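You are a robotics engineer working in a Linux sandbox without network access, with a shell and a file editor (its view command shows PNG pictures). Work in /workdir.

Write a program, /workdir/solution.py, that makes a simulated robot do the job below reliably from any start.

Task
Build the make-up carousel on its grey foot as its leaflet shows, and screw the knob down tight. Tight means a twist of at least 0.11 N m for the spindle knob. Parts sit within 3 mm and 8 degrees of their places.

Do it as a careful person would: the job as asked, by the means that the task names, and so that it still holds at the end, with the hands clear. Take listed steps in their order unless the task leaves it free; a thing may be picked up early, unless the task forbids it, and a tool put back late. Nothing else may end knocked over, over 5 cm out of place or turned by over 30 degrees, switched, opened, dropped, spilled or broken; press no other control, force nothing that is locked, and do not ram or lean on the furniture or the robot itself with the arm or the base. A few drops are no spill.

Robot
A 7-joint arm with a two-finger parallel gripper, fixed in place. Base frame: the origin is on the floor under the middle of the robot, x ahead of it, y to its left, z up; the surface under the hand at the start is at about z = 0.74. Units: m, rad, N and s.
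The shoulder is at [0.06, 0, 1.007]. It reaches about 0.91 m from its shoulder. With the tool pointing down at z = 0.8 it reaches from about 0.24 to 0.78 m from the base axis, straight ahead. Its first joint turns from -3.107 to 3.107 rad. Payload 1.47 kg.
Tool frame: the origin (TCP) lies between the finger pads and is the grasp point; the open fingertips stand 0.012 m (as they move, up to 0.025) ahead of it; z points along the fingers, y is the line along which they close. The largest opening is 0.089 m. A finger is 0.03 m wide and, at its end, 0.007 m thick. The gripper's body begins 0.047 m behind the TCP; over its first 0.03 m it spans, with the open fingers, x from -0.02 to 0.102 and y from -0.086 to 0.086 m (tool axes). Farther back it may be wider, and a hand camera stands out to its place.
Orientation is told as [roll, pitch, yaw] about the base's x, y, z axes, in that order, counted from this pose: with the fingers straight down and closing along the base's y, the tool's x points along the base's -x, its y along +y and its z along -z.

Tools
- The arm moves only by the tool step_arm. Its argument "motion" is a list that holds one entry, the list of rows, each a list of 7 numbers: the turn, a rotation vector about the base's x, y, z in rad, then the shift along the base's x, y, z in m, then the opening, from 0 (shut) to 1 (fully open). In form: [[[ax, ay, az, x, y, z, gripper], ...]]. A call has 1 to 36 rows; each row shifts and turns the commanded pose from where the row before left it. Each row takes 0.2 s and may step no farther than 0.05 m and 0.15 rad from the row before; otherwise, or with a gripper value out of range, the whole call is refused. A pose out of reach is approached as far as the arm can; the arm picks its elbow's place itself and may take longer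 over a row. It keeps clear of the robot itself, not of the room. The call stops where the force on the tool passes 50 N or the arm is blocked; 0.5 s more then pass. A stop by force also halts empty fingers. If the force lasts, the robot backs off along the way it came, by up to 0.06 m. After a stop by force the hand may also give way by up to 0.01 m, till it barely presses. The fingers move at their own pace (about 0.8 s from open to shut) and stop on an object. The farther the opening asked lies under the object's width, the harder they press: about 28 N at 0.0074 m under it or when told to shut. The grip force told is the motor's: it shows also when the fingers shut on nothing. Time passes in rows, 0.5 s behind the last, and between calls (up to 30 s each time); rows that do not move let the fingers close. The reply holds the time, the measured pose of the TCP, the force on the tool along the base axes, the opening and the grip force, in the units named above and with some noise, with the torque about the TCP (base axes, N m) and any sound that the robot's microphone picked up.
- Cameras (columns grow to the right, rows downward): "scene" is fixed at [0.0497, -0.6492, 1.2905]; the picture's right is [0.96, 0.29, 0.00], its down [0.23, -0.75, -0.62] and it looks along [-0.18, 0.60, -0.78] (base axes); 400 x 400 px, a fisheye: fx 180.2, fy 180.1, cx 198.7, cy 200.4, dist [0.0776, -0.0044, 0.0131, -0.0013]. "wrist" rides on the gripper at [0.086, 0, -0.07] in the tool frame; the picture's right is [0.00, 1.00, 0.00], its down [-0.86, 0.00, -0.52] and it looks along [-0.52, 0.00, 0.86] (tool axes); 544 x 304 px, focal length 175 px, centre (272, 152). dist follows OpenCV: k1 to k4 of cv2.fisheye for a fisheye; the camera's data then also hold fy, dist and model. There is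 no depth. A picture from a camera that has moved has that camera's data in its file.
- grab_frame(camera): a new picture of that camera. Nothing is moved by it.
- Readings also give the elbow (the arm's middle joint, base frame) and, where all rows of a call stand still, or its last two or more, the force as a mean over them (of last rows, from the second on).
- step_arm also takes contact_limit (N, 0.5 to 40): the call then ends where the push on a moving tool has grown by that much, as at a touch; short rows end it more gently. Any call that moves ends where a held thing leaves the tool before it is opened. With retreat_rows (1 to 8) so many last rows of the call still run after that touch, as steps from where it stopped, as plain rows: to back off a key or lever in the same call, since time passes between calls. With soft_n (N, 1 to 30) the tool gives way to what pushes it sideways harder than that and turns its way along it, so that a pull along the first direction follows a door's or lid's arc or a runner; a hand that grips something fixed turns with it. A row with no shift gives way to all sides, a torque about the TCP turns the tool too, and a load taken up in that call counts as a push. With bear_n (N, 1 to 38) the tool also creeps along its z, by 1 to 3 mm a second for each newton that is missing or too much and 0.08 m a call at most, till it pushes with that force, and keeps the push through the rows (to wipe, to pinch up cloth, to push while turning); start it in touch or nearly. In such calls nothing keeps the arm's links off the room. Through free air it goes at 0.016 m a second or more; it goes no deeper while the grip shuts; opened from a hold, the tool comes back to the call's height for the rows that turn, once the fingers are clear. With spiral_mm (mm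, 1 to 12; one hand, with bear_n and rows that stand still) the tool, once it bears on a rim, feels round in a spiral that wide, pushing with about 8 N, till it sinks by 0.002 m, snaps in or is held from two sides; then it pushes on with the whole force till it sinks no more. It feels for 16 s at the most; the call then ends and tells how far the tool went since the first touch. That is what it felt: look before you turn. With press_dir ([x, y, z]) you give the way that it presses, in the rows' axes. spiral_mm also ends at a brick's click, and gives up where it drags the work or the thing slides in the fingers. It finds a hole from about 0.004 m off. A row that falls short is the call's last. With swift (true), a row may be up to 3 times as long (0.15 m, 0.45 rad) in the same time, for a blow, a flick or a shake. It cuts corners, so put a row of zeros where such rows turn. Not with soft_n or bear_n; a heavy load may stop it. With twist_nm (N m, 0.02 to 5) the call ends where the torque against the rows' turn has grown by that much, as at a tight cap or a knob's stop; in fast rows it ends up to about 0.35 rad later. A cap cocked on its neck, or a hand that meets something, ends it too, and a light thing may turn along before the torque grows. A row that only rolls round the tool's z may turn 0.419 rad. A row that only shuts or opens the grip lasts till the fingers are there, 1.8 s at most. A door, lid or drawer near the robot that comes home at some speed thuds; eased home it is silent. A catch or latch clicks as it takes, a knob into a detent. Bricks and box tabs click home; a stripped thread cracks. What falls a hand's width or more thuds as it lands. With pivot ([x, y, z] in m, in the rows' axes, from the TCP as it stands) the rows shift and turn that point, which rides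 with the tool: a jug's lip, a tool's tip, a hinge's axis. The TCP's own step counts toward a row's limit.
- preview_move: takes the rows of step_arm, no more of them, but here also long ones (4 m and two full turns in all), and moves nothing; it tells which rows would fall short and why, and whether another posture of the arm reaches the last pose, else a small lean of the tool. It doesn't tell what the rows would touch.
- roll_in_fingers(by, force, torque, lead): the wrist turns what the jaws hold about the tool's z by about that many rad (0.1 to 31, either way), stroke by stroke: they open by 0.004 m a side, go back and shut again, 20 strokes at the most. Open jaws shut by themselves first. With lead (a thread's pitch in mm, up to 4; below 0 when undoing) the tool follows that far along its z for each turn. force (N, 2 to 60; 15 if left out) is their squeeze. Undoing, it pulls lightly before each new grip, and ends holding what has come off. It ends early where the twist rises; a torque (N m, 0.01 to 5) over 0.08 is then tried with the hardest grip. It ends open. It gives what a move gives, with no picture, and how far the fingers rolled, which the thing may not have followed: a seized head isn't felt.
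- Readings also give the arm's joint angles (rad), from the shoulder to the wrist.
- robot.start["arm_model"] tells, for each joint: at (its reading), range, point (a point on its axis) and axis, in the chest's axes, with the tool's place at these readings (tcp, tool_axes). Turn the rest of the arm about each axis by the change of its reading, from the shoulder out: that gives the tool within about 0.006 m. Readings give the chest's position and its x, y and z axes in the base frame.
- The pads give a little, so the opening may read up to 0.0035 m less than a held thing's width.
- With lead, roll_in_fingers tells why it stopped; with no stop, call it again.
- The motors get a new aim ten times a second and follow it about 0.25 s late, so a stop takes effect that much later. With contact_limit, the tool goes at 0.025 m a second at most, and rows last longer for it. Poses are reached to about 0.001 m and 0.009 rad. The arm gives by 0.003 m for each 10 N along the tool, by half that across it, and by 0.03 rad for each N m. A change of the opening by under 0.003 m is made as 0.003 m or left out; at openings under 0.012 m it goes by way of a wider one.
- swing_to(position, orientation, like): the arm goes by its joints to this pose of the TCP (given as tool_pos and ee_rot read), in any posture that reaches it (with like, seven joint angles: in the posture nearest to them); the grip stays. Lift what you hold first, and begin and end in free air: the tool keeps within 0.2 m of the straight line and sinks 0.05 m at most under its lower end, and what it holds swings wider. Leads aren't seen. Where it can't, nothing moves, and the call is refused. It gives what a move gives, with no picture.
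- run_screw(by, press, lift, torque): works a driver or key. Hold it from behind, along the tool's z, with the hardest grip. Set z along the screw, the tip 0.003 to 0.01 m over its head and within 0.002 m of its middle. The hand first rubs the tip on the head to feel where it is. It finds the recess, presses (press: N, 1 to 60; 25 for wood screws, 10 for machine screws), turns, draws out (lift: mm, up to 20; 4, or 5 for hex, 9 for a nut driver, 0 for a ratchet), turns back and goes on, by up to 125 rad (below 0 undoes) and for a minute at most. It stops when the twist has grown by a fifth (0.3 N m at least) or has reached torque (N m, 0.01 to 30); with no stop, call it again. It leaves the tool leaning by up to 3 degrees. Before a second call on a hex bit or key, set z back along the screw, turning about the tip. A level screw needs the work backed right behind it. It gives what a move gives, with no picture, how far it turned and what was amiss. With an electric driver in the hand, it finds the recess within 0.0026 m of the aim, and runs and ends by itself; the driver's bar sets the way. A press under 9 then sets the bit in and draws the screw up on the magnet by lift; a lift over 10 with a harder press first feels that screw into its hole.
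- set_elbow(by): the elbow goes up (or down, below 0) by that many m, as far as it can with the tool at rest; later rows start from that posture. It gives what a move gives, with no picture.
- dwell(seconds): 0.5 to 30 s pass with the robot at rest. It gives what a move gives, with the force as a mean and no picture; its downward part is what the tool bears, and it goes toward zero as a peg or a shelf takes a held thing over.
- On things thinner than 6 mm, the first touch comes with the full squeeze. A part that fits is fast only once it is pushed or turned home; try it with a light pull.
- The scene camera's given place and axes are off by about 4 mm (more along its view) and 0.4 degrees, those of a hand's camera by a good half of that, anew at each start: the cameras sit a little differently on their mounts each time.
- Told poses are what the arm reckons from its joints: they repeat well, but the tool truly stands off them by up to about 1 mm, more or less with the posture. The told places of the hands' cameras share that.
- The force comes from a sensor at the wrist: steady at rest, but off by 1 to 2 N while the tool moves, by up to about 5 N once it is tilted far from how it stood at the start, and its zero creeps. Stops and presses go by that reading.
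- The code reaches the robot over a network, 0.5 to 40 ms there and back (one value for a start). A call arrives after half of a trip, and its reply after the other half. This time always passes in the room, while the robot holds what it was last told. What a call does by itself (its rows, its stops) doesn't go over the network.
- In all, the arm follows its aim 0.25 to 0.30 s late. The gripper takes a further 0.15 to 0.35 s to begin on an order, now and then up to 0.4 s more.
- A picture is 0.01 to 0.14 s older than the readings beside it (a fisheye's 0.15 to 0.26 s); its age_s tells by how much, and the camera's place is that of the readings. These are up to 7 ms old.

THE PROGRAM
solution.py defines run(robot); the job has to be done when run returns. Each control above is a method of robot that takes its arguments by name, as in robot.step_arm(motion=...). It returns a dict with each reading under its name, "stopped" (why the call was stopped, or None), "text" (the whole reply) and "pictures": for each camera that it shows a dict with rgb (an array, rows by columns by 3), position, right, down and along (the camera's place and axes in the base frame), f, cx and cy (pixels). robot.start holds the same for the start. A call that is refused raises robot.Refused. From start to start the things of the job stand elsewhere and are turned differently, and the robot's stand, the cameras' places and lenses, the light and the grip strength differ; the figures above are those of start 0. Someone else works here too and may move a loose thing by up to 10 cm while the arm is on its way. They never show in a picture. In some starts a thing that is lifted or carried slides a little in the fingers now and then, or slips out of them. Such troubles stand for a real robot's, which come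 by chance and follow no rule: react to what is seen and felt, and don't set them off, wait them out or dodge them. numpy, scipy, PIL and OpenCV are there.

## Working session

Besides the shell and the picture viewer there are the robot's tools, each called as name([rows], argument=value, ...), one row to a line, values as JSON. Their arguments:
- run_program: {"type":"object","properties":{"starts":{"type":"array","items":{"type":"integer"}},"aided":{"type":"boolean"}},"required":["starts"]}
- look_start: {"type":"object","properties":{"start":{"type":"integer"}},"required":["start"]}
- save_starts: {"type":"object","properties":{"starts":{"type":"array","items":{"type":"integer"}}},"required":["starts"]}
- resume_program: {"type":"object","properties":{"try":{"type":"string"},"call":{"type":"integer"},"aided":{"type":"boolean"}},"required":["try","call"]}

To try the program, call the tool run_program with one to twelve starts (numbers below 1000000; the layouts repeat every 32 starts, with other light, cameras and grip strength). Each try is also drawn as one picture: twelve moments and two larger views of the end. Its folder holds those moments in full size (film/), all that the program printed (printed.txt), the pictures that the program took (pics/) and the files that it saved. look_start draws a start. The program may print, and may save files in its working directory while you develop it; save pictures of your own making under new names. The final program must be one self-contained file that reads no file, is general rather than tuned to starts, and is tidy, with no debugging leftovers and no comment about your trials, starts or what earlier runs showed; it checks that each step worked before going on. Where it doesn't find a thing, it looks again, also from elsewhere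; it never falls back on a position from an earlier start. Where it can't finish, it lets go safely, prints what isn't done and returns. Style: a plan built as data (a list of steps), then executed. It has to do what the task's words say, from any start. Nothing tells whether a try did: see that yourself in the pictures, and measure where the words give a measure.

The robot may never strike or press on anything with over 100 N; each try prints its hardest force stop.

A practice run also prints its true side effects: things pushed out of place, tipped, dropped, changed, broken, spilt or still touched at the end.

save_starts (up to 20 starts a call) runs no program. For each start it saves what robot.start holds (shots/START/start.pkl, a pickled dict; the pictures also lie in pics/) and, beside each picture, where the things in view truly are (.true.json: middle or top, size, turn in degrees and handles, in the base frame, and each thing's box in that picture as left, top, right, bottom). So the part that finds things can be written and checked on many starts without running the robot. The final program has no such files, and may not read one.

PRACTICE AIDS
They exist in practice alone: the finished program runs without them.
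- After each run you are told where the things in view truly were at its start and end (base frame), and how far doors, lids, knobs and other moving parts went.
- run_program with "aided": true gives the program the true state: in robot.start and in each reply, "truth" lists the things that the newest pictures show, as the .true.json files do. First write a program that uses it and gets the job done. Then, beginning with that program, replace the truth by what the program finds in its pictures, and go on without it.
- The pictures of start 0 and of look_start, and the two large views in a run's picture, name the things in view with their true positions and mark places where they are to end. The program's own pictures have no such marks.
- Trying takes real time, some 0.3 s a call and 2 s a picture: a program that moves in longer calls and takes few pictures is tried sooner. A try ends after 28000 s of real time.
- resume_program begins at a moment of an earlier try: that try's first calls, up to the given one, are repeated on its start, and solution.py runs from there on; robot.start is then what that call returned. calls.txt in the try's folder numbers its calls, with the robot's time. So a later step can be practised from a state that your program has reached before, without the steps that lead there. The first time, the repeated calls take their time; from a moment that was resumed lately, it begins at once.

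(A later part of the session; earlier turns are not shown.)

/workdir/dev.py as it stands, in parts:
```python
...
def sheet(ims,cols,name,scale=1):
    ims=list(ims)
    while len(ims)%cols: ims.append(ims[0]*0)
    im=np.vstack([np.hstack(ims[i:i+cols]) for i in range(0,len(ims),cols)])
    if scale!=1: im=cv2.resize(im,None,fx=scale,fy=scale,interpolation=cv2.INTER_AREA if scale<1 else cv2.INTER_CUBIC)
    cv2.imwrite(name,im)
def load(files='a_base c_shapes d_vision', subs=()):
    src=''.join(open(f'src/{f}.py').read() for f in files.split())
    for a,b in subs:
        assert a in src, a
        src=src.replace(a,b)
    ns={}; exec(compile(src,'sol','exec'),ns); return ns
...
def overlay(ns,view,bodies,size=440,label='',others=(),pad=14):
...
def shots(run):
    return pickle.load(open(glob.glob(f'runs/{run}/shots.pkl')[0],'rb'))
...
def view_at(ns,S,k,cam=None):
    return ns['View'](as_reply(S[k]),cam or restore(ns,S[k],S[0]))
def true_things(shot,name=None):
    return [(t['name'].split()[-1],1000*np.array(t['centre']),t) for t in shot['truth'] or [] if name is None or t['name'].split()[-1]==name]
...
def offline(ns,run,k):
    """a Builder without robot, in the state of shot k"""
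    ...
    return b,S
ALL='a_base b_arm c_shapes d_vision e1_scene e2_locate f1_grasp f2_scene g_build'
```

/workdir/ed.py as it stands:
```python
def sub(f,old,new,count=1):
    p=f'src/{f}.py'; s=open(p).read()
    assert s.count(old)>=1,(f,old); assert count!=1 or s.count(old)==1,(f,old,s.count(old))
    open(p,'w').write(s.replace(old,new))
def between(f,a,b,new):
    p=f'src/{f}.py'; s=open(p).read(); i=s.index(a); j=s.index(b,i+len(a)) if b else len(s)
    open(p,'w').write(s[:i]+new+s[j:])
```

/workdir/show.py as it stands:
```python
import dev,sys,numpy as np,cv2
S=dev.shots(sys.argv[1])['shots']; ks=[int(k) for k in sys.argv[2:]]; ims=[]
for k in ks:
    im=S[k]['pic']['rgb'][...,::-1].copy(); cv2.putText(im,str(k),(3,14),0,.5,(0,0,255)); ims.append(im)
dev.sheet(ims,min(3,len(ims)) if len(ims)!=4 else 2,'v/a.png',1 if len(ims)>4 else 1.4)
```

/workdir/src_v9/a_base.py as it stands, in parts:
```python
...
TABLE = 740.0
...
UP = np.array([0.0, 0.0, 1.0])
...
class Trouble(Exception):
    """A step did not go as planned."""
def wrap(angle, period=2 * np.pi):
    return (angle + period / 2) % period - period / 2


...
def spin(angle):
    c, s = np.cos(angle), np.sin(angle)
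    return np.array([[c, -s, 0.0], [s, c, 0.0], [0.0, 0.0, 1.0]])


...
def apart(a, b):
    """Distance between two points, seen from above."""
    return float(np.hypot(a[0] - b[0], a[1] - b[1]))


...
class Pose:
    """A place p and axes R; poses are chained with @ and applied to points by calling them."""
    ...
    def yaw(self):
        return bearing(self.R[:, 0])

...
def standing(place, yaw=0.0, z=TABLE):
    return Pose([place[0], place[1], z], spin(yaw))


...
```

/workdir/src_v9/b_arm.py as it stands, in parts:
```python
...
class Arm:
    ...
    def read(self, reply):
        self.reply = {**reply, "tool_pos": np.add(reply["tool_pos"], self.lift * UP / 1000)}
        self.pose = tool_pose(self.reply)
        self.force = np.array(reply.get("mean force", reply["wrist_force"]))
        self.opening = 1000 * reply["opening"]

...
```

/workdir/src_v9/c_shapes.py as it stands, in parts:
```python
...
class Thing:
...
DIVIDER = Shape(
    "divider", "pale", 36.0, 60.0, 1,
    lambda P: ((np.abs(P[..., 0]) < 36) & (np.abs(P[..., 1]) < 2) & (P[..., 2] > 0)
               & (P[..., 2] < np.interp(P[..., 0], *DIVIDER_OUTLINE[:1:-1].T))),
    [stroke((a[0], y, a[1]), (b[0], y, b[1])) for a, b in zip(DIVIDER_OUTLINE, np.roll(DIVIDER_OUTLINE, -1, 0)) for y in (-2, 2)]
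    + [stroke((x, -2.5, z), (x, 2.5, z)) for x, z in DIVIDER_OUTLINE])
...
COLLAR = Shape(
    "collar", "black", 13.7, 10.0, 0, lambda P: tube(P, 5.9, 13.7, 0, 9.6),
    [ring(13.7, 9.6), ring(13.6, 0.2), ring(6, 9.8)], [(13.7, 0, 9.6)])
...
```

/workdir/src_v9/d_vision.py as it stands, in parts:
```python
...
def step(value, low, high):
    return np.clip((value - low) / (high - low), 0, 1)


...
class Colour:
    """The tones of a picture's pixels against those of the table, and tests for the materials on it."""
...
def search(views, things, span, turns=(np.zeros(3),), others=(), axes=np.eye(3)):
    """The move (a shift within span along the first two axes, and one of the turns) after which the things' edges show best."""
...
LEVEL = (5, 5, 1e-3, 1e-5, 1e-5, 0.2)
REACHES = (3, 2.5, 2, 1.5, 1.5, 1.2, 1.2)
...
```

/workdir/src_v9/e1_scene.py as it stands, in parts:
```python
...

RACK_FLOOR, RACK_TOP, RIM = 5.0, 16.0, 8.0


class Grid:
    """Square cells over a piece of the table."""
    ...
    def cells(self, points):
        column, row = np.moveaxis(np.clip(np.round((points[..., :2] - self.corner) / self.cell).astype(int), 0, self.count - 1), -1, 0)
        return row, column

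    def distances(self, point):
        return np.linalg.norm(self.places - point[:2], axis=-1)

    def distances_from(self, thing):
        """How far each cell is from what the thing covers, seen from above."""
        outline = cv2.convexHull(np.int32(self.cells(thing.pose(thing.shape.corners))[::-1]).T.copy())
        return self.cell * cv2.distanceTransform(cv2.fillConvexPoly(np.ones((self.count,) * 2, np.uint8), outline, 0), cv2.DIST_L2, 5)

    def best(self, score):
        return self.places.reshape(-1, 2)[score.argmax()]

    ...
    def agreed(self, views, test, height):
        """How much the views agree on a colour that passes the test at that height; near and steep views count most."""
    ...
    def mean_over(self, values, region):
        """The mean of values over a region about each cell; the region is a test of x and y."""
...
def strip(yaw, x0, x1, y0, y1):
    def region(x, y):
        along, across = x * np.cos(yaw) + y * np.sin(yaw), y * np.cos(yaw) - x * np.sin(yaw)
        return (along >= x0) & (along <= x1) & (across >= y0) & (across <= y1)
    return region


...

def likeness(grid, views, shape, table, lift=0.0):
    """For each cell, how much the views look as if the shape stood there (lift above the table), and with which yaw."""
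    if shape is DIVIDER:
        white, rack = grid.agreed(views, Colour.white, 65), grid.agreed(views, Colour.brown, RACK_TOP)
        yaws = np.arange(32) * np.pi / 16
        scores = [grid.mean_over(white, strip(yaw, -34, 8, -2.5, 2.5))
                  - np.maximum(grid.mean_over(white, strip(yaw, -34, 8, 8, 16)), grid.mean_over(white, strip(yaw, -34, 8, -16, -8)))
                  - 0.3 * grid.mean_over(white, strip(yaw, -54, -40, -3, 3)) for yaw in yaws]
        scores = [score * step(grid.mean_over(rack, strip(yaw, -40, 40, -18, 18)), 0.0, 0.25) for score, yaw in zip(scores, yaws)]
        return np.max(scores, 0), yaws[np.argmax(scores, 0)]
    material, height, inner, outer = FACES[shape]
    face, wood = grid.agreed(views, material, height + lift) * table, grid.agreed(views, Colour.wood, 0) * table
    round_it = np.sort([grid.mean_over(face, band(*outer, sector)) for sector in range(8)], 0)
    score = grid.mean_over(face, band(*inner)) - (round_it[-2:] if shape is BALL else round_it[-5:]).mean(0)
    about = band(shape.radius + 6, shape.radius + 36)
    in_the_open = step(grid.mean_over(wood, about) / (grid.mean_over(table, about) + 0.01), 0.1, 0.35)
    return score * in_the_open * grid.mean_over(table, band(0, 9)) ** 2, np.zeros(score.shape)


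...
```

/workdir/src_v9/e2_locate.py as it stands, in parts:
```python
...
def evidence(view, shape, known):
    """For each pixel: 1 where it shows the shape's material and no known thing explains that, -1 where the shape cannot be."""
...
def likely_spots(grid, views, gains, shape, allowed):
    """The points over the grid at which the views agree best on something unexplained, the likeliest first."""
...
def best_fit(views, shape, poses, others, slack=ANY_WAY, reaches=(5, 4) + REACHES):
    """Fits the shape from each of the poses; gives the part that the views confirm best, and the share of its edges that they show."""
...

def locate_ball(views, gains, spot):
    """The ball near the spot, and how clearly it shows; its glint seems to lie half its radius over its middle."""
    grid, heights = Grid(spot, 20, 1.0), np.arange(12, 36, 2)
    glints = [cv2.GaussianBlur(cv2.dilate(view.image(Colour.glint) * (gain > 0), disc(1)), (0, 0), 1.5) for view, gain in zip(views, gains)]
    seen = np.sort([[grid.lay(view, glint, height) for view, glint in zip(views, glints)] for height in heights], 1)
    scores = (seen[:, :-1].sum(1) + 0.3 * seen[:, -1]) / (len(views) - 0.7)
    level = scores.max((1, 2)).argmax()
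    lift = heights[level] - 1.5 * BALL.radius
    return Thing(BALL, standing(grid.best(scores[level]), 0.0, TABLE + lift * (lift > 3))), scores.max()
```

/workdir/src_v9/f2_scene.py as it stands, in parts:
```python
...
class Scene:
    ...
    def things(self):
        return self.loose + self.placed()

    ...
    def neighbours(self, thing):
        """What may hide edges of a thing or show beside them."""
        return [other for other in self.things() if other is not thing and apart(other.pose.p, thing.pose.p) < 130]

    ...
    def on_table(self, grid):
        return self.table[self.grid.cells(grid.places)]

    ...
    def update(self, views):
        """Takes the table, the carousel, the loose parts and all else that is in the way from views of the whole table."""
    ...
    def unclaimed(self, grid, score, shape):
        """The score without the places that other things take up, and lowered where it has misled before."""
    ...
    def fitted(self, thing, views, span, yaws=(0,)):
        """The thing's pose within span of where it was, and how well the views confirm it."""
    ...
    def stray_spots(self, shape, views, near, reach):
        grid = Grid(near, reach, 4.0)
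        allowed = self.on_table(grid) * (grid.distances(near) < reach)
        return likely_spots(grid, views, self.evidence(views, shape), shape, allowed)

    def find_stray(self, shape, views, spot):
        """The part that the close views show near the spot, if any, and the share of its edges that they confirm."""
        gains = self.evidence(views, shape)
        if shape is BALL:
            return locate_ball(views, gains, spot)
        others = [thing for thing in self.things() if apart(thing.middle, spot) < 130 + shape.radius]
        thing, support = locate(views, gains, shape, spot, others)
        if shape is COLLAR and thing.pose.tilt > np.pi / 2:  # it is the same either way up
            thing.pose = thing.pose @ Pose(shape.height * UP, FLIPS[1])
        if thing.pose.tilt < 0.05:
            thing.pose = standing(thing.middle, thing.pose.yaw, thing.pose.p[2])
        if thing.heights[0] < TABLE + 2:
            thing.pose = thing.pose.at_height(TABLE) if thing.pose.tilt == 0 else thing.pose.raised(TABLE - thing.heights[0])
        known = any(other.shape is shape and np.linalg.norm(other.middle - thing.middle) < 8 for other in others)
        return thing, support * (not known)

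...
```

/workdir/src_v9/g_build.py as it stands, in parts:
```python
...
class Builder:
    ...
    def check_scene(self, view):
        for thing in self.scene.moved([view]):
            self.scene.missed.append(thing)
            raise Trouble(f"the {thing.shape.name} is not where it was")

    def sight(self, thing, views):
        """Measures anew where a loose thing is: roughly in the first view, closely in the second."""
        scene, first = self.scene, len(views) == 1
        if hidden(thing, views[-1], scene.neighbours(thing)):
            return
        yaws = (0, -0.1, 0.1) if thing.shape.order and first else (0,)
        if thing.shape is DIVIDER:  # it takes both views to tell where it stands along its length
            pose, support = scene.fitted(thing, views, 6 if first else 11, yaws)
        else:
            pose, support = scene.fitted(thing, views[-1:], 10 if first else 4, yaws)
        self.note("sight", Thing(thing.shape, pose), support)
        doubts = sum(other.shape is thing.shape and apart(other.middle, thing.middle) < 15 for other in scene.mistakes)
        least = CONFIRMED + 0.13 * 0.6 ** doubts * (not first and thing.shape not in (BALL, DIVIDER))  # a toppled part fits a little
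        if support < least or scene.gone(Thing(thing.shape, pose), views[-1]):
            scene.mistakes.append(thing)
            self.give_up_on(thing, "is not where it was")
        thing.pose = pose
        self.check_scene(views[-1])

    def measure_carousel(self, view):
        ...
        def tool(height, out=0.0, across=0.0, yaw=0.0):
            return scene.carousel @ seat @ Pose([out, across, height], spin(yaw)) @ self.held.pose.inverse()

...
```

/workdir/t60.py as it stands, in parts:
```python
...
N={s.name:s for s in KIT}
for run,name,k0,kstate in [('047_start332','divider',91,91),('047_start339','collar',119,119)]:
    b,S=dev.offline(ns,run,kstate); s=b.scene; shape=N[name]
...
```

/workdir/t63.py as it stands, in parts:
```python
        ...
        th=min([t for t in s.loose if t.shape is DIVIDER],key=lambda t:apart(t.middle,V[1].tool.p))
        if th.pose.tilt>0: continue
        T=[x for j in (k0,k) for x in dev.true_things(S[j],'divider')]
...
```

```bash
cd /workdir && grep -n "divider" runs/050_start359/log.txt | grep -v " hold \|level" | sed -e 's/ r\[[^]]*\]//' | cut -c1-150 | sed -n 1,60p
```

```text
121:[751 #104 c464] STEP divider 1 into its groove
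122:[751 #104 c464] STEP divider 1 into its groove
123:[762 #105 c469] sight divider [384.76 553.04 745.  ] 0.23 | err [ 3.8  4.  -0. ] mytilt 0 yaw 2 tilt 0
124:[764 #106 c471] sight divider [380.54 548.79 745.  ] 0.31 | err [-0.5 -0.2 -0. ] mytilt 0 yaw 0 tilt 0
125:[770 #107 c475] gripped divider [-0.35  0.19 59.89] 0.33 | err [-0.5 -0.2 -0. ] mytilt 0 yaw 0 tilt 0
129:[776 #108 c480] LOST divider [-0.35  0.19 59.89] [351.7  541.7  843.49] r[2.755, -1.499, -0.008] 
130:[819 #114 c508] stray divider [379.21 588.09 789.71] 0.15 [379.27 553.8  783.  ] | err [19.4 12.2  1.8] mytilt 92 yaw 92 tilt 0
131:[841 #117 c521] stray divider [452.88 549.16 762.48] 0.06 [447.27 573.8  743.  ] | err [ 11.8  18.2 -16.9] mytilt 98 yaw -136 tilt 0
132:[865 #120 c533] stray divider [460.05 597.65 756.69] 0.10 [499.27 549.8  743.  ] | err [ -0.6  15.5 -25.6] mytilt 104 yaw -93 tilt 0
135:[926 #132 c572] sight divider [374.38 551.77 745.  ] 0.20 | err [  6.4   4.8 -12. ] mytilt 0 yaw 174 tilt 0
136:[928 #133 c574] sight divider [370.57 547.89 745.  ] 0.16 | err [  2.6   0.9 -12. ] mytilt 0 yaw 175 tilt 0
137:[934 #134 c578] gripped divider [-0.09 -0.2  60.29] 0.34 | err [  0.5  -0.1 -12. ] mytilt 0 yaw 180 tilt 0
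147:[973 #137 c603] STEP divider 2 into its groove
148:[973 #137 c603] STEP divider 2 into its groove
149:[979 #138 c607] sight divider [424.56 556.56 745.  ] 0.24 | err [ 3.6  5.6 -0. ] mytilt 0 yaw 2 tilt 0
150:[981 #139 c609] sight divider [420.45 551.2  745.  ] 0.30 | err [-0.5  0.2 -0. ] mytilt 0 yaw 0 tilt 0
151:[988 #140 c613] gripped divider [ 0.02 -0.03 60.19] 0.34 | err [-0.8  0.1 -0. ] mytilt 0 yaw 0 tilt 0
155:[994 #141 c618] LOST divider [ 0.02 -0.03 60.19] [362.5  521.4  843.49] r[2.85, -1.322, -0.007] 
156:[1034 #147 c644] stray divider [389.43 537.97 759.64] 0.21 [402.39 533.48 773.  ] | err [1.1 0.3 2.6] mytilt 3 yaw -1 tilt 0
157:[1058 #150 c656] stray divider [476.23 597.46 754.33] 0.05 [490.39 553.48 743.  ] | err [ 14.   14.5 -20.8] mytilt 90 yaw 85 tilt 0
160:[1122 #162 c696] sight divider [396.19 542.74 745.  ] 0.17 | err [  6.2   5.7 -12. ] mytilt 0 yaw 173 tilt 0
161:[1124 #163 c698] sight divider [391.56 541.03 745.  ] 0.20 | err [  1.6   4.  -12. ] mytilt 0 yaw 174 tilt 0
162:[1130 #164 c702] gripped divider [ 0.45 -0.29 60.99] 0.32 | err [ -0.8   2.9 -12. ] mytilt 0 yaw 180 tilt 0
177:[1190 #167 c739] STEP divider 3 into its groove
178:[1190 #167 c739] STEP divider 3 into its groove
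179:[1198 #168 c743] sight divider [460.54 553.15 745.  ] 0.33 | err [-0.5  0.2 -0. ] mytilt 0 yaw 1 tilt 0
180:[1200 #169 c745] sight divider [460.66 553.23 745.  ] 0.32 | err [-0.3  0.2 -0. ] mytilt 0 yaw 1 tilt 0
181:[1207 #170 c749] gripped divider [ 0.36  0.01 60.59] 0.30 | err [-0.2 -0.7 -0. ] mytilt 0 yaw 0 tilt 0
191:[1251 #173 c774] STEP divider 4 into its groove
192:[1251 #173 c774] STEP divider 4 into its groove
193:[1258 #174 c778] sight divider [500.27 556.24 745.  ] 0.33 | err [-0.7  0.2  0. ] mytilt 0 yaw 1 tilt 0
194:[1261 #175 c780] sight divider [500.24 556.18 745.  ] 0.31 | err [-0.8  0.2  0. ] mytilt 0 yaw 0 tilt 0
195:[1267 #176 c784] gripped divider [-10.48   0.24  62.18] 0.20 | err [-0.4  0.2 -0. ] mytilt 0 yaw 0 tilt 0
199:[1274 #177 c789] LOST divider [-10.48   0.24  62.18] [323.   460.5  921.99] r[-1.826, -2.338, -0.188] 
200:[1316 #183 c815] stray divider [192.45 503.17 794.03] 0.00 [154.19 483.22 798.  ] | err [ 1.4  1.6 -1.7] mytilt 78 yaw -163 tilt 0
201:[1354 #194 c849] surveyed missing {'divider': 1} moved [] carousel [217.74 430.89 740.  ]
202:[1408 #200 c873] stray divider [190.05 499.87 794.17] 0.00 [158.19 483.22 798.  ] | err [-0.2 -1.1 -0.4] mytilt 76 yaw 176 tilt 0
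205:[1434 #203 c889] stray divider [ 49.41 768.51 781.44] 0.23 [ 61.74 766.89 748.  ] | err [-97.  358.5 -28.2] mytilt 105 yaw -116 tilt 0
206:[1459 #206 c904] stray divider [469.63 739.52 908.91] 0.09 [457.74 734.89 853.  ] | err [129.9 291.9 123.6] mytilt 121 yaw 144 tilt 1
207:[1481 #209 c917] stray divider [ 57.83 802.41 836.32] 0.23 [ 77.74 822.89 853.  ] | err [-88.8 393.7  27. ] mytilt 104 yaw 57 tilt 0
208:[1481 #209 c917] TROUBLE no divider is to be seen || ['stops so far: 1']
209:[1524 #215 c944] stray divider [208.72 452.02 796.58] 0.41 [154.19 483.22 798.  ] | err [-2.6  6.2 -6.2] mytilt 92 yaw 4 tilt 0
213:[1596 #226 c984] TROUBLE the divider is out of the hand's reach || ['stops so far: 1']
214:[1619 #229 c998] UNSEATED divider 3  | err [-26.5 -58.3  -0. ] mytilt 0 yaw 91 tilt 0
219:[1672 #240 c1031] surveyed missing {'divider': 1} moved [] carousel [217.23 430.83 740.  ]
220:[1707 #243 c1043] UNSEATED divider 3  | err [-26.4 -58.5  -0. ] mytilt 0 yaw 91 tilt 0
221:[1744 #246 c1058] stray divider [ 49.79 774.75 768.53] 0.17 [ 69.43 763.29 758.  ] | err [-97.7 348.3 -27.5] mytilt 78 yaw -116 tilt 0
222:[1767 #249 c1071] stray divider [460.82 678.78 792.  ] 0.19 [445.43 679.29 758.  ] | err [108.5 228.   11.5] mytilt 110 yaw 154 tilt 1
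223:[1790 #252 c1083] stray divider [ 60.94 791.62 848.25] 0.21 [ 81.43 819.29 853.  ] | err [-110.1  321.    39.1] mytilt 104 yaw -21 tilt 0
224:[1790 #252 c1083] TROUBLE no divider is to be seen || ['stops so far: 1']
225:[1818 #255 c1100] UNSEATED divider 3  | err [-26.5 -58.2  -0. ] mytilt 0 yaw 91 tilt 0
226:[1869 #266 c1134] surveyed missing {'divider': 1} moved [] carousel [217.4  431.27 740.  ]
227:[1906 #269 c1146] UNSEATED divider 3  | err [-26.6 -58.1  -0. ] mytilt 0 yaw 91 tilt 0
229:[1942 #272 c1158] stray divider [ 51.05 763.53 777.49] 0.21 [ 61.2 767.6 748. ] | err [-97.7 356.7 -35.7] mytilt 112 yaw 69 tilt 0
231:[1976 #276 c1175] stray divider [474.62 743.4  900.43] 0.08 [457.2 731.6 853. ] | err [115.4 278.4 146.1] mytilt 58 yaw -47 tilt 1
232:[1976 #276 c1175] TROUBLE no divider is to be seen || ['stops so far: 1']
233:[2002 #279 c1191] UNSEATED divider 3  | err [-26.5 -58.2  -0. ] mytilt 0 yaw 91 tilt 0
235:[2052 #290 c1225] surveyed missing {'divider': 1} moved [] carousel [217.39 431.21 740.  ]
236:[2092 #293 c1237] UNSEATED divider 3  | err [-26.5 -58.3  -0. ] mytilt 0 yaw 91 tilt 0
237:[2129 #296 c1252] stray divider [ 48.97 774.25 763.77] 0.18 [ 69.35 763.4  758.  ] | err [-96.3 354.8 -36.2] mytilt 86 yaw -112 tilt 0
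```

```bash
cd /workdir && sed -i 's/if th.pose.tilt>0: continue/if th.pose.tilt>0.02: continue/' t63.py && python t63.py '050_start3[56][059]' | cut -c6- | tr -d "'," ; python t63.py '048_start3[45]*' | cut -c6- | tr -d "',"
```

```text
355 81 my z 5 true z 5 dyaw -3 tilt 0 d 5 [0.17 0.19 0.22 0.16 0.15 0.14] 0.5
355 105 my z 5 true z 5 dyaw -1 tilt 0 d 1 [0.21 0.33 0.23 0.21 0.25 0.25] 0.5
355 111 my z 5 true z 5 dyaw 0 tilt 0 d 1 [0.16 0.28 0.26 0.11 0.16 0.15] 0.5
355 117 my z 5 true z 5 dyaw 0 tilt 0 d 1 [0.16 0.31 0.18 0.12 0.16 0.15] 0.5
359 106 my z 5 true z 5 dyaw 2 tilt 0 d 6 [0.21 0.31 0.17 0.19 0.20 0.15] 0.5
359 133 my z 5 true z 17 dyaw 174 tilt 0 d 8 [0.15 0.16 0.19 0.11 0.12 0.14] 0.4
359 139 my z 5 true z 5 dyaw 2 tilt 0 d 7 [0.20 0.30 0.18 0.16 0.18 0.15] 0.5
359 163 my z 5 true z 17 dyaw 173 tilt 0 d 8 [0.16 0.20 0.19 0.14 0.14 0.16] 0.5
359 169 my z 5 true z 5 dyaw 1 tilt 0 d 0 [0.26 0.32 0.25 0.16 0.17 0.17] 0.5
359 175 my z 5 true z 5 dyaw 1 tilt 0 d 1 [0.19 0.31 0.24 0.17 0.19 0.21] 0.4
360 156 my z 5 true z 5 dyaw 0 tilt 0 d 1 [0.31 0.42 0.30 0.19 0.24 0.25] 0.4
360 162 my z 5 true z 5 dyaw 0 tilt 0 d 1 [0.30 0.42 0.29 0.20 0.21 0.25] 0.4
360 186 my z 5 true z 5 dyaw 1 tilt 1 d 1 [0.30 0.45 0.33 0.25 0.27 0.28] 0.4
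360 195 my z 5 true z 5 dyaw 0 tilt 0 d 1 [0.29 0.43 0.31 0.21 0.23 0.23] 0.4
360 213 my z 5 true z 5 dyaw 0 tilt 0 d 0 [0.21 0.44 0.24 0.26 0.29 0.24] 0.5
360 223 my z 0 true z 0 dyaw 0 tilt 0 d 1 [0.44 0.28 0.23 0.28 0.24 0.21] 0.4
360 247 my z 0 true z 0 dyaw 0 tilt 0 d 1 [0.39 0.24 0.16 0.24 0.21 0.17] 0.4
343 59 my z 5 true z 5 dyaw 0 tilt 0 d 1 [0.41 0.54 0.38 0.29 0.29 0.30] 0.5
343 65 my z 5 true z 5 dyaw 0 tilt 0 d 0 [0.32 0.48 0.34 0.24 0.28 0.24] 0.5
343 71 my z 5 true z 5 dyaw 0 tilt 0 d 2 [0.34 0.54 0.35 0.28 0.32 0.31] 0.5
343 77 my z 5 true z 5 dyaw 0 tilt 0 d 1 [0.36 0.57 0.36 0.28 0.32 0.33] 0.4
344 62 my z 5 true z 5 dyaw 1 tilt 0 d 1 [0.32 0.42 0.29 0.23 0.25 0.26] 0.5
344 68 my z 5 true z 5 dyaw 0 tilt 0 d 0 [0.21 0.33 0.25 0.18 0.18 0.18] 0.5
344 74 my z 5 true z 5 dyaw 0 tilt 0 d 1 [0.27 0.35 0.25 0.20 0.21 0.22] 0.5
344 80 my z 5 true z 5 dyaw 0 tilt 0 d 1 [0.28 0.32 0.27 0.21 0.20 0.21] 0.4
344 117 my z 0 true z 0 dyaw 0 tilt 0 d 1 [0.38 0.26 0.22 0.31 0.26 0.25] 0.5
345 59 my z 5 true z 5 dyaw 0 tilt 0 d 1 [0.32 0.40 0.29 0.31 0.35 0.29] 0.4
345 65 my z 5 true z 5 dyaw 0 tilt 0 d 0 [0.30 0.44 0.28 0.34 0.37 0.23] 0.5
345 71 my z 5 true z 5 dyaw 0 tilt 0 d 1 [0.26 0.45 0.30 0.31 0.35 0.31] 0.5
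345 80 my z 5 true z 5 dyaw 0 tilt 0 d 0 [0.38 0.59 0.44 0.30 0.36 0.39] 0.4
346 65 my z 5 true z 5 dyaw 1 tilt 0 d 0 [0.24 0.35 0.27 0.25 0.30 0.28] 0.5
346 71 my z 5 true z 5 dyaw 0 tilt 0 d 1 [0.26 0.35 0.27 0.21 0.25 0.28] 0.5
346 77 my z 5 true z 5 dyaw 1 tilt 0 d 0 [0.37 0.40 0.32 0.25 0.28 0.27] 0.5
346 83 my z 5 true z 5 dyaw 1 tilt 0 d 1 [0.34 0.40 0.26 0.18 0.22 0.24] 0.5
348 62 my z 5 true z 5 dyaw -2 tilt 0 d 5 [0.22 0.28 0.24 0.14 0.14 0.14] 0.5
348 68 my z 5 true z 5 dyaw 0 tilt 0 d 0 [0.27 0.30 0.20 0.19 0.20 0.15] 0.4
348 74 my z 5 true z 5 dyaw 0 tilt 0 d 0 [0.20 0.31 0.19 0.13 0.20 0.17] 0.4
348 80 my z 5 true z 5 dyaw 1 tilt 0 d 2 [0.23 0.30 0.23 0.14 0.16 0.18] 0.4
349 59 my z 5 true z 5 dyaw 0 tilt 0 d 1 [0.32 0.45 0.27 0.25 0.27 0.27] 0.5
349 65 my z 5 true z 5 dyaw 0 tilt 0 d 0 [0.30 0.40 0.30 0.26 0.30 0.30] 0.5
349 71 my z 5 true z 5 dyaw 1 tilt 0 d 1 [0.32 0.38 0.27 0.23 0.23 0.22] 0.5
349 77 my z 5 true z 5 dyaw 0 tilt 0 d 0 [0.34 0.44 0.31 0.26 0.27 0.25] 0.4
350 59 my z 5 true z 5 dyaw 0 tilt 0 d 1 [0.29 0.38 0.27 0.22 0.24 0.22] 0.4
350 65 my z 5 true z 5 dyaw 0 tilt 0 d 2 [0.25 0.42 0.27 0.20 0.23 0.23] 0.5
350 71 my z 5 true z 5 dyaw 0 tilt 0 d 2 [0.29 0.40 0.25 0.20 0.23 0.23] 0.5
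350 80 my z 5 true z 5 dyaw 0 tilt 0 d 2 [0.31 0.36 0.30 0.22 0.23 0.24] 0.4
351 65 my z 5 true z 5 dyaw 0 tilt 0 d 0 [0.26 0.40 0.30 0.19 0.22 0.23] 0.4
351 71 my z 5 true z 5 dyaw 0 tilt 0 d 0 [0.23 0.41 0.27 0.24 0.27 0.31] 0.5
351 77 my z 5 true z 5 dyaw 0 tilt 0 d 0 [0.24 0.32 0.20 0.13 0.16 0.15] 0.4
351 83 my z 5 true z 5 dyaw 0 tilt 0 d 0 [0.30 0.36 0.26 0.20 0.19 0.21] 0.3
352 62 my z 5 true z 5 dyaw -1 tilt 0 d 5 [0.19 0.20 0.26 0.15 0.13 0.17] 0.5
352 68 my z 5 true z 5 dyaw 0 tilt 0 d 3 [0.17 0.26 0.16 0.11 0.13 0.13] 0.5
352 74 my z 5 true z 5 dyaw -1 tilt 0 d 5 [0.16 0.29 0.25 0.13 0.17 0.16] 0.5
352 83 my z 5 true z 5 dyaw 1 tilt 0 d 1 [0.20 0.30 0.26 0.10 0.12 0.17] 0.5
353 62 my z 5 true z 5 dyaw 0 tilt 0 d 0 [0.24 0.33 0.24 0.16 0.18 0.19] 0.5
353 68 my z 5 true z 5 dyaw 0 tilt 0 d 0 [0.17 0.32 0.24 0.12 0.16 0.19] 0.5
353 74 my z 5 true z 5 dyaw 0 tilt 0 d 0 [0.21 0.30 0.24 0.14 0.17 0.17] 0.5
353 80 my z 5 true z 5 dyaw 0 tilt 0 d 1 [0.23 0.34 0.28 0.16 0.17 0.21] 0.5
```

```bash
cd /workdir && cat > t64.py <<'E'
import dev,sys,glob,numpy as np,pickle,time
ns=dev.load(dev.ALL); globals().update({k:v for k,v in ns.items() if not k.startswith('__')})
run='050_start359'; ims=[]
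for ks in ((132,133),(112,113,114),(145,146,147)):
    b,S=dev.offline(ns,run,ks[-1]); s=b.scene
    V=[dev.view_at(ns,S,j,b.camera) for j in ks]
    T=[x for j in ks for x in dev.true_things(S[j],'divider')]
    n,c,t=max(T,key=lambda x:x[1][2]*(x[1][1]>520))
    th=Thing(DIVIDER,standing(c,np.radians(t['yaw']),c[2]-30))
    s.loose=[x for x in s.loose if apart(x.middle,th.middle)>15]
    p,sup=s.fitted(th,V,3); print(ks,c,t['yaw'],sup,p.p)
    for v in V: ims.append(dev.overlay(ns,v,[(DIVIDER,th.pose)],300,pad=50))
dev.sheet(ims,4,'v/a.png')
E
python t64.py
```

```text
(132, 133) [368. 547. 787.] -74.0 0.32418962404963286 [367.64973691 546.72460399 757.00000014]
(112, 113, 114) [368. 547. 787.] -74.0 0.2863930415679521 [367.74530882 546.78008786 757.00000052]
(145, 146, 147) [390. 537. 787.] -67.0 0.31940620232060923 [389.70344649 536.92920484 756.99999816]
```

View /workdir/v/a.png

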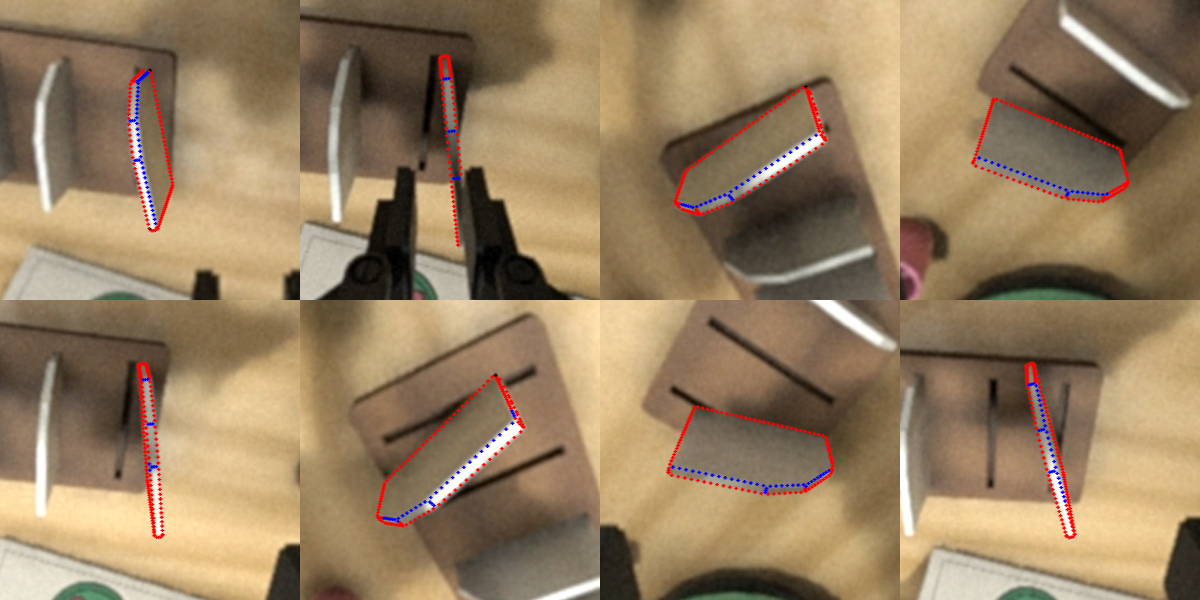

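```bash
cd /workdir && cat > e.py <<'E'
from ed import *
between('e1_scene','def likeness(','    material, height, inner, outer','''def top_edges(grid, views, lift):
    """For each cell and each of DIVIDER_YAWS, how much the views show the white top edge of a divider that stands there."""
    white = grid.agreed(views, Colour.white, DIVIDER.height + lift)
    return np.array([grid.mean_over(white, strip(yaw, -34, 8, -2.5, 2.5))
                     - np.maximum(grid.mean_over(white, strip(yaw, -34, 8, 8, 16)), grid.mean_over(white, strip(yaw, -34, 8, -16, -8)))
                     - 0.3 * grid.mean_over(white, strip(yaw, -54, -40, -3, 3)) for yaw in DIVIDER_YAWS])


def likeness(grid, views, shape, table, lift=0.0):
    """For each cell, how much the views look as if the shape stood there (lift above the table), and with which yaw."""
    if shape is DIVIDER:
        rack = grid.agreed(views, Colour.brown, RACK_TOP)
        scores = top_edges(grid, views, RACK_FLOOR) * [step(grid.mean_over(rack, strip(yaw, -40, 40, -18, 18)), 0.0, 0.25) for yaw in DIVIDER_YAWS]
        return scores.max(0), DIVIDER_YAWS[scores.argmax(0)]
''')
sub('e1_scene','RACK_FLOOR, RACK_TOP, RIM = 5.0, 16.0, 8.0\n','RACK_FLOOR, RACK_TOP, RIM = 5.0, 16.0, 8.0\nDIVIDER_YAWS = np.arange(32) * np.pi / 16\n')
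sub('e2_locate','def locate_ball(','''def locate_upright(views, spot, reach, others):
    """The divider that stands within reach of the spot, found by its top edge, and the share of its edges that the views confirm."""
    grid, poses = Grid(spot, reach + 55, 1.5), []
    allowed = (grid.distances(spot) < reach) * np.all([grid.distances_from(other) > 6 for other in others if other.shape.material == "pale"], 0)
    for lift in (0.0, RACK_FLOOR, RACK_TOP + 1, 32.0):  # on the table, in the rack, on it or in the dish
        scores = top_edges(grid, views, lift) * allowed
        found = standing(grid.best(scores.max(0)), DIVIDER_YAWS[scores.max((1, 2)).argmax()], TABLE + lift)
        for pose in (found, found @ Pose([-26, 0, 0], spin(np.pi))):
            poses.append(search(views, [Thing(DIVIDER, pose)], 18, np.outer((0, -0.07, 0.07), UP), others, pose.R * [1, 0.3, 1]) @ pose)
    return best_fit(views, DIVIDER, poses, others, LEVEL, REACHES[2:])


def locate_ball(''')
E
python e.py && cat > t63.py <<'E'
import dev,sys,glob,numpy as np,pickle,time
ns=dev.load(dev.ALL); globals().update({k:v for k,v in ns.items() if not k.startswith('__')})
bad=n_all=0
for f in sorted(glob.glob(f'runs/{sys.argv[1]}/shots.pkl')):
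    run=f[5:-10]; D=dev.shots(run); S=D['shots']
    L=open(f'runs/{run}/log.txt').read().splitlines()
    ks=[int(l.split('#')[1].split()[0]) for l in L if ' sight divider' in l]
    old=dev.shots; dev.shots=lambda r:D
    for k0,k in zip(ks,ks[1:]):
        if k!=k0+1: continue
        b,_=dev.offline(ns,run,k); s=b.scene
        V=[dev.view_at(ns,S,j,b.camera) for j in (k0,k)]
        th=min([t for t in s.loose if t.shape is DIVIDER],key=lambda t:apart(t.middle,V[1].tool.p))
        if th.pose.tilt>0.02: continue
        T=[x for j in (k0,k) for x in dev.true_things(S[j],'divider')]
        if not T: continue
        n,c,t=min(T,key=lambda x:apart(x[1],th.middle))
        t0=time.time(); p,sup=s.fitted(th,V,11)
        r,sup2=locate_upright(V,th.middle,30,s.neighbours(th))
        E=lambda p:(f'{np.linalg.norm(p(30*UP)-c):.1f}',round(np.degrees(wrap(p.yaw-np.radians(t['yaw'])))),round(p.p[2]-740))
        n_all+=1
        if float(E(p)[0])>2.5 or float(E(r.pose)[0])>2.5 or abs(E(r.pose)[1])>3:
            print(run[9:],k,'true z',round(c[2]-770),'old',E(p),f'{sup:.2f}','new',E(r.pose),f'{sup2:.2f}',f'{time.time()-t0:.1f}')
    dev.shots=old
print(n_all)
E
python t63.py '050_start3[56]*' | tr -d "'," & python t63.py '048_start3[45]*' | tr -d "',"; wait
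```

```text
355 81 true z 5 old (3.4 -3 5) 0.19 new (0.8 1 5) 0.36 2.3
356 253 true z -28 old (39.1 0 0) 0.13 new (34.6 16 0) 0.08 2.0
357 349 true z 5 old (3.1 -2 5) 0.20 new (0.2 0 5) 0.39 2.2
359 133 true z 17 old (12.3 175 5) 0.16 new (0.5 0 17) 0.32 1.8
359 163 true z 17 old (12.8 174 5) 0.20 new (0.6 0 17) 0.32 1.7
361 282 true z 5 old (2.9 1 5) 0.24 new (2.7 1 5) 0.23 1.5
361 336 true z 17 old (12.7 174 5) 0.25 new (1.0 0 17) 0.49 1.6
38
41
```

```bash
cd /workdir && cat > t65.py <<'E'
import dev,sys,glob,numpy as np,pickle,time,re
ns=dev.load(dev.ALL); globals().update({k:v for k,v in ns.items() if not k.startswith('__')})
for f in sorted(glob.glob(f'runs/{sys.argv[1]}/shots.pkl')):
    run=f[5:-10]
    L=[l for l in open(f'runs/{run}/log.txt') if ' stray divider' in l]
    if not L: continue
    D=dev.shots(run); S=D['shots']; old=dev.shots; dev.shots=lambda r:D; seen=[]
    for l in L:
        k=int(l.split('#')[1].split()[0]); m=re.search(r'\] ([01]\.\d\d) \[([^]]*)\]',l); sup0=float(m[1]); spot=np.array(m[2].split(),float)
        if any(apart(spot,x)<15 for x in seen): continue
        seen.append(spot)
        b,_=dev.offline(ns,run,k); s=b.scene
        ks=[j for j in (k-2,k-1,k) if 'look_round' in S[j]['tag'] and 'seek' in S[j]['tag']]
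        V=[dev.view_at(ns,S,j,b.camera) for j in ks]
        others=[t for t in s.things() if apart(t.middle,spot)<166]
        r,sup=locate_upright(V,spot,45,others)
        T=[x for j in ks for x in dev.true_things(S[j],'divider') if all(np.linalg.norm(x[1]-o.middle)>8 for o in others if o.shape is DIVIDER)]
        e=''
        if T:
            n,c,t=min(T,key=lambda x:apart(x[1],spot)); e=f"true d{apart(c,spot):.0f} z{c[2]:.0f} tilt {t['tilt']} err {np.linalg.norm(c-r.middle):.0f} {np.degrees(wrap(r.pose.yaw-np.radians(t['yaw']))):.0f}"
        print(run[:3],run[9:],k,f'{sup0:.2f} up {sup:.2f}',e)
    dev.shots=old
E
python t65.py '050_*' > v/1.txt & python t65.py '04[2-9]_*' > v/2.txt; wait; cat v/1.txt v/2.txt | sort -k6 -r | head -48; cat v/1.txt v/2.txt | wc -l
```

```text
050 361 235 0.42 up 0.55 true d19 z775 tilt 1 err 41 -0
050 361 323 0.13 up 0.50 true d7 z787 tilt 0 err 1 -0
050 359 183 0.00 up 0.50 true d181 z770 tilt 1 err 138 8
042 226 345 0.50 up 0.49 true d3 z770 tilt 0 err 1 0
042 226 237 0.49 up 0.47 true d3 z770 tilt 0 err 1 0
042 226 214 0.47 up 0.44 true d5 z770 tilt 0 err 1 1
042 226 316 0.43 up 0.43 true d2 z770 tilt 0 err 1 0
042 226 132 0.45 up 0.42 true d6 z770 tilt 0 err 0 0
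050 357 283 0.36 up 0.42 true d18 z775 tilt 0 err 41 0
050 361 238 0.11 up 0.41 true d67 z775 tilt 1 err 75 1
042 226 173 0.46 up 0.41 true d13 z770 tilt 0 err 1 1
046 321 135 0.37 up 0.37 true d5 z770 tilt 0 err 0 -1
042 226 271 0.37 up 0.37 true d3 z770 tilt 0 err 0 0
050 361 290 0.12 up 0.32 true d24 z775 tilt 0 err 39 -0
050 359 147 0.21 up 0.32 true d13 z787 tilt 0 err 0 -0
042 255 91 0.19 up 0.32 true d10 z775 tilt 0 err 1 -0
050 357 286 0.10 up 0.30 true d67 z775 tilt 0 err 41 -0
042 226 360 0.25 up 0.30 true d33 z802 tilt 0 err 28 -172
050 359 114 0.15 up 0.29 true d13 z787 tilt 0 err 0 -0
050 361 241 0.20 up 0.28 true d120 z775 tilt 1 err 121 1
046 321 81 0.14 up 0.26 true d69 z781 tilt 11 err 42 0
050 360 170 0.08 up 0.23 true d11 z775 tilt 1 err 6 3
050 359 117 0.06 up 0.21 true d84 z787 tilt 0 err 54 -13
050 355 92 0.42 up 0.21 true d50 z754 tilt 76 err 99 28
042 226 147 0.07 up 0.21 true d114 z770 tilt 0 err 154 -146
046 331 76 0.09 up 0.20 true d142 z742 tilt 90 err 162 44
046 321 78 0.37 up 0.19 true d10 z781 tilt 11 err 7 0
046 329 104 0.50 up 0.17 true d14 z813 tilt 23 err 14 -4
050 360 173 0.13 up 0.16 true d73 z775 tilt 1 err 37 1
042 226 144 0.11 up 0.16 true d166 z770 tilt 0 err 167 30
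050 357 289 0.16 up 0.16 true d117 z775 tilt 0 err 121 9
042 226 363 0.35 up 0.15 true d47 z802 tilt 0 err 2 171
046 331 79 0.06 up 0.15 true d180 z742 tilt 90 err 168 -136
048 344 112 0.09 up 0.14 true d289 z802 tilt 0 err 270 -106
047 332 155 0.14 up 0.13 true d332 z802 tilt 0 err 308 -55
050 359 249 0.19 up 0.13 true d234 z770 tilt 1 err 209 72
046 321 84 0.04 up 0.13 true d172 z781 tilt 11 err 174 -108
042 226 182 0.07 up 0.13 true d167 z770 tilt 0 err 234 -135
050 356 147 0.64 up 0.13 true d15 z794 tilt 68 err 41 -83
047 332 113 0.23 up 0.12 true d205 z802 tilt 0 err 238 153
042 226 366 0.10 up 0.11 true d99 z802 tilt 0 err 55 50
050 359 209 0.23 up 0.11 true d419 z802 tilt 0 err 407 -144
047 332 133 0.19 up 0.11 true d293 z802 tilt 0 err 243 114
050 359 206 0.09 up 0.11 true d289 z770 tilt 1 err 281 172
042 226 284 0.11 up 0.11 true d213 z770 tilt 0 err 240 23
046 329 101 0.22 up 0.11 true d178 z802 tilt 0 err 190 119
042 226 141 0.15 up 0.11 true d167 z770 tilt 0 err 160 -150
042 226 185 0.10 up 0.11 true d136 z770 tilt 0 err 167 -19
78
```

```bash
cd /workdir && cat > t66.py <<'E'
import dev,sys,glob,numpy as np,pickle,time,re
ns=dev.load(dev.ALL); globals().update({k:v for k,v in ns.items() if not k.startswith('__')})
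for run,k in [('050_start359',226),('050_start359',266),('050_start359',194),('042_start226',158),('047_start332',130)]:
    S=dev.shots(run)['shots']; ks=[j for j in range(len(S)) if 'survey' in S[j]['tag']]
    e=[j for j in ks if j+1 not in ks or (ks.index(j)+1)%11==0]; k=min(e,key=lambda j:abs(j-k))
    b,S=dev.offline(ns,run,k+1); s=b.scene
    V=[dev.view_at(ns,S,j,b.camera) for j in range(k-10,k+1)]
    T={tuple(c.round(-1)):(c,t) for j in range(k-10,k+1) for n,c,t in dev.true_things(S[j],'divider')}
    print(run,k,[(c.tolist(),t['tilt']) for c,t in T.values()])
    t0=time.time(); grid=Grid(s.carousel.p,700,2.5)
    sc=s.unclaimed(grid,top_edges(grid,V,0).max(0)*s.on_table(grid)*(s.fixtures[s.grid.cells(grid.places)]<30),DIVIDER)
    for _ in range(4):
        p=grid.best(sc); print('   ',p.round(),round(sc.max(),2),end=''); sc[grid.distances(p)<50]=0
    print(time.time()-t0,[x.round() for x in islice(s.stray_spots(DIVIDER,V,s.carousel.p,700),3)])
E
python t66.py
```

```text
050_start359 226 [([201.0, 474.0, 802.0], 0), ([175.0, 415.0, 802.0], 0), ([335.0, 473.0, 770.0], 1), ([261.0, 446.0, 802.0], 0)]
    [335. 474.] 0.87    [ 67. 964.] 0.51    [567. 799.] 0.4    [342. 674.] 0.322.0164380073547363 [array([ 65., 763., 753.]), array([-43., 943., 743.]), array([445., 679., 758.])]
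050_start359 266 [([200.0, 474.0, 802.0], 0), ([260.0, 447.0, 802.0], 0), ([175.0, 416.0, 802.0], 0), ([335.0, 473.0, 770.0], 1)]
    [335. 474.] 0.86    [342. 674.] 0.37    [572. 766.] 0.33    [  5. 906.] 0.331.6343755722045898 [array([ 61., 767., 748.]), array([ -7., 931., 743.]), array([ 81., 823., 858.])]
050_start359 194 [([201.0, 474.0, 802.0], 0), ([261.0, 446.0, 802.0], 0), ([175.0, 415.0, 802.0], 0), ([335.0, 473.0, 770.0], 1)]
    [335. 473.] 0.85    [  5. 906.] 0.43    [343. 673.] 0.41    [203. 706.] 0.381.99312162399292 [array([ 62., 767., 748.]), array([458., 735., 853.]), array([ 78., 823., 853.])]
042_start226 158 [([468.0, -172.0, 770.0], 0), ([568.0, 446.0, 802.0], 0), ([582.0, -267.0, 770.0], 0), ([602.0, 175.0, 775.0], 0)]
    [ 587. -266.] 0.53    [737. 199.] 0.31    [894.  22.] 0.29    [747. 339.] 0.231.982370376586914 [array([ 589., -278.,  758.]), array([857., 158., 868.]), array([777.,   6., 753.])]
047_start332 127 [([94.0, 495.0, 802.0], 0), ([159.0, 495.0, 802.0], 0), ([93.0, 430.0, 802.0], 0), ([163.0, 424.0, 812.0], 22)]
    [341. 687.] 0.31    [196. 685.] 0.31    [ 99. 927.] 0.3    [506. 802.] 0.261.8268213272094727 [array([ 66., 782., 883.]), array([ 66., 698., 753.]), array([ 42., 834., 813.])]
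```

```bash
cd /workdir && cat > e.py <<'E'
from ed import *
sub('f2_scene','''        grid = Grid(near, reach, 4.0)
        allowed = self.on_table(grid) * (grid.distances(near) < reach)
        return likely_spots(grid, views, self.evidence(views, shape), shape, allowed)
''','''        if shape is DIVIDER:  # one that stands shows little but its top edge
            grid = Grid(near, reach, 2.5)
            score = self.unclaimed(grid, top_edges(grid, views, 0.0).max(0) * self.on_table(grid), shape)
            if score.max() > 0.5:
                yield np.r_[grid.best(score), TABLE + shape.height / 2]
        grid = Grid(near, reach, 4.0)
        yield from likely_spots(grid, views, self.evidence(views, shape), shape, self.on_table(grid) * (grid.distances(near) < reach))
''')
sub('f2_scene','''        if shape is COLLAR and thing.pose.tilt''','''        if shape is DIVIDER:  # standing, it has fewer ways to fit by chance
            upright, upright_support = locate_upright(views, spot, 45, others)
            if 1.15 * upright_support > support:
                thing, support = upright, 1.15 * upright_support
        if shape is COLLAR and thing.pose.tilt''')
sub('g_build','''            pose, support = scene.fitted(thing, views, 6 if first else 11, yaws)
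''','''            pose, support = scene.fitted(thing, views, 6 if first else 11, yaws)
            if not first and pose.tilt < 0.02:
                found, found_support = locate_upright(views, thing.middle, 30, scene.neighbours(thing))
                pose, support = max((pose, support), (found.pose, found_support), key=lambda option: option[1])
''')
sub('g_build','''        thing.pose = pose
        self.check_scene(views[-1])
''','''        before, thing.pose = thing.pose, pose
        if pose.R[:, 0] @ before.R[:, 0] < 0:
            raise Trouble(f"the {thing.shape.name} stands the other way round")
        self.check_scene(views[-1])
''')
E
python e.py; grep -E "draw|stray|TROUBLE|LOST" runs/050_start355/log.txt | sed -e 's/ r\[[^]]*\]//' | cut -c1-150 | sed -n 1,22p; grep -E "draw|stray|TROUBLE|LOST|STEP" runs/050_start354/log.txt | sed -e 's/ r\[[^]]*\]//' | cut -c1-150 | grep -A12 "divider" | sed -n 1,30p; python show.py 050_start355 87 88 89
```

```text
[308 #42 c199] TROUBLE forced drop || []
[308 #43 c200] LOST ball [-0.26  0.   26.71] [248.   455.2  845.31] r[2.278, 2.162, 0.002] 
[355 #49 c226] stray ball [258.13 455.87 740.  ] 0.61 [258.13 453.87 753.  ] | err [0.1 0.9 0. ] mytilt 0 yaw 0 tilt 32
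[504 #74 c331] TROUBLE forced drop || []
[576 #82 c378] TROUBLE forced drop || []
[576 #83 c379] LOST divider [-0.49 -0.12 60.71] [287.2  579.2  879.71] r[-2.957, -1.047, -0.001] 
[624 #89 c408] stray divider [289.77 580.99 746.11] 0.38 [302.8  555.11 743.  ] | err [ 1.   0.  -0.8] mytilt 76 yaw -0 tilt 76
[645 #92 c421] stray divider [289.49 580.84 746.47] 0.42 [358.8  563.11 743.  ] | err [ 0.8 -0.  -0.5] mytilt 76 yaw 0 tilt 76
[880 #121 c563] draw 0.12 [-30.31  17.5    0.  ]
[898 #121 c569] TROUBLE the divider is out of the hand's reach || []
[941 #127 c596] stray divider [280.97 582.5  744.96] 0.36 [289.85 559.96 743.  ] | err [ 1.3 -0.4 -1.3] mytilt 77 yaw -0 tilt 76
[962 #130 c609] stray divider [280.72 582.6  745.36] 0.44 [341.85 583.96 743.  ] | err [ 1.  -0.4 -1.1] mytilt 77 yaw -0 tilt 76
[1003 #141 c643] draw 0.36 [-24.75  24.75   0.  ]
[1037 #141 c649] TROUBLE the divider is out of the hand's reach || []
[1079 #147 c675] stray divider [277.32 583.07 744.7 ] 0.34 [286.97 559.57 748.  ] | err [ 1.3 -1.1 -0.8] mytilt 78 yaw -0 tilt 77
[1099 #150 c687] stray divider [277.13 583.03 744.94] 0.42 [338.97 583.57 743.  ] | err [ 1.2 -1.1 -0.9] mytilt 78 yaw -0 tilt 77
[1134 #161 c719] draw 0.51 [-24.75  24.75   0.  ]
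[1165 #161 c725] TROUBLE the divider is out of the hand's reach || []
[1208 #167 c753] stray divider [274.98 583.8  744.68] 0.34 [288.18 560.86 743.  ] | err [ 1.2 -1.1 -0.8] mytilt 78 yaw -1 tilt 77
[1230 #170 c766] stray divider [274.66 584.05 744.82] 0.43 [340.18 584.86 743.  ] | err [ 0.9 -0.8 -0.9] mytilt 78 yaw -0 tilt 77
[1270 #181 c800] draw 0.90 [-24.75  24.75   0.  ]
[1306 #181 c807] TROUBLE the divider is out of the hand's reach || []
[1594 #269 c1068] STEP divider 1 into its groove
[1594 #269 c1068] STEP divider 1 into its groove
[1624 #272 c1084] STEP   dropped at [606. 322. 879.] from axis 127
[1624 #272 c1084] TROUBLE forced drop || []
[1624 #273 c1085] LOST divider [ 0.9   0.26 60.43] [606.2  322.2  879.23] r[-0.635, -3.076, 0.008] 
[1666 #279 c1113] stray divider [608.07 305.76 756.74] 0.31 [613.53 286.54 743.  ] | err [-0.9 -2.4 -0.5] mytilt 8 yaw -0 tilt 1
[1687 #282 c1126] stray divider [577.43 298.69 772.74] 0.09 [609.53 230.54 743.  ] | err [ -8.3 -22.3   0.9] mytilt 60 yaw 109 tilt 1
[1739 #293 c1162] TROUBLE a pose was out of reach || ['out of reach, approached as far as the arm can: row 25 (row 25: the arm is stretched; short by 
[1796 #304 c1201] TROUBLE a pose was out of reach || ['out of reach, approached as far as the arm can: row 1 (row 1: the arm is stretched; short by 0.
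[1932 #324 c1291] STEP divider 2 into its groove
[1932 #324 c1291] STEP divider 2 into its groove
[1955 #327 c1305] STEP   dropped at [591. 277. 844.] from axis 156
[1955 #327 c1305] TROUBLE forced drop || []
[1955 #328 c1306] LOST divider [19.7   0.17 60.43] [591.   277.4  844.03] r[2.824, 1.374, -0.003] 
[2002 #334 c1335] stray divider [564.1  255.54 759.07] 0.58 [547.19 280.8  743.  ] | err [ 0.7  0.7 -0.1] mytilt 102 yaw -0 tilt 102
[2045 #345 c1369] draw 0.00 [-33.81  -9.06   0.  ]
[2072 #345 c1375] TROUBLE the divider is out of the hand's reach || []
[2114 #351 c1401] stray divider [562.55 255.91 758.33] 0.60 [546.73 277.68 743.  ] | err [0.1 1.1 0.4] mytilt 101 yaw -0 tilt 101
[2155 #362 c1435] draw 0.23 [-33.81  -9.06   0.  ]
[2183 #362 c1441] TROUBLE the divider is out of the hand's reach || []
[2227 #368 c1469] stray divider [562.04 255.91 758.04] 0.55 [545.12 274.07 743.  ] | err [0.6 1.1 0.3] mytilt 101 yaw -1 tilt 101
[2267 #379 c1503] draw 0.24 [-33.81  -9.06   0.  ]
[2295 #379 c1509] TROUBLE the divider is out of the hand's reach || []
[2339 #385 c1537] stray divider [561.54 255.84 757.89] 0.55 [544.56 274.09 748.  ] | err [0.1 1.  0.1] mytilt 101 yaw -1 tilt 101
[2380 #396 c1571] draw 0.47 [-33.81  -9.06   0.  ]
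[2411 #396 c1578] TROUBLE the divider is out of the hand's reach || []
[2454 #402 c1606] stray divider [560.86 256.2  757.43] 0.54 [544.05 274.02 748.  ] | err [ 0.2  1.3 -0.1] mytilt 101 yaw -1 tilt 101
[2492 #413 c1640] draw 0.55 [-33.81  -9.06   0.  ]
[2520 #413 c1646] TROUBLE the divider is out of the hand's reach || []
[2520 #413 c1646] STEP   FAILED
```

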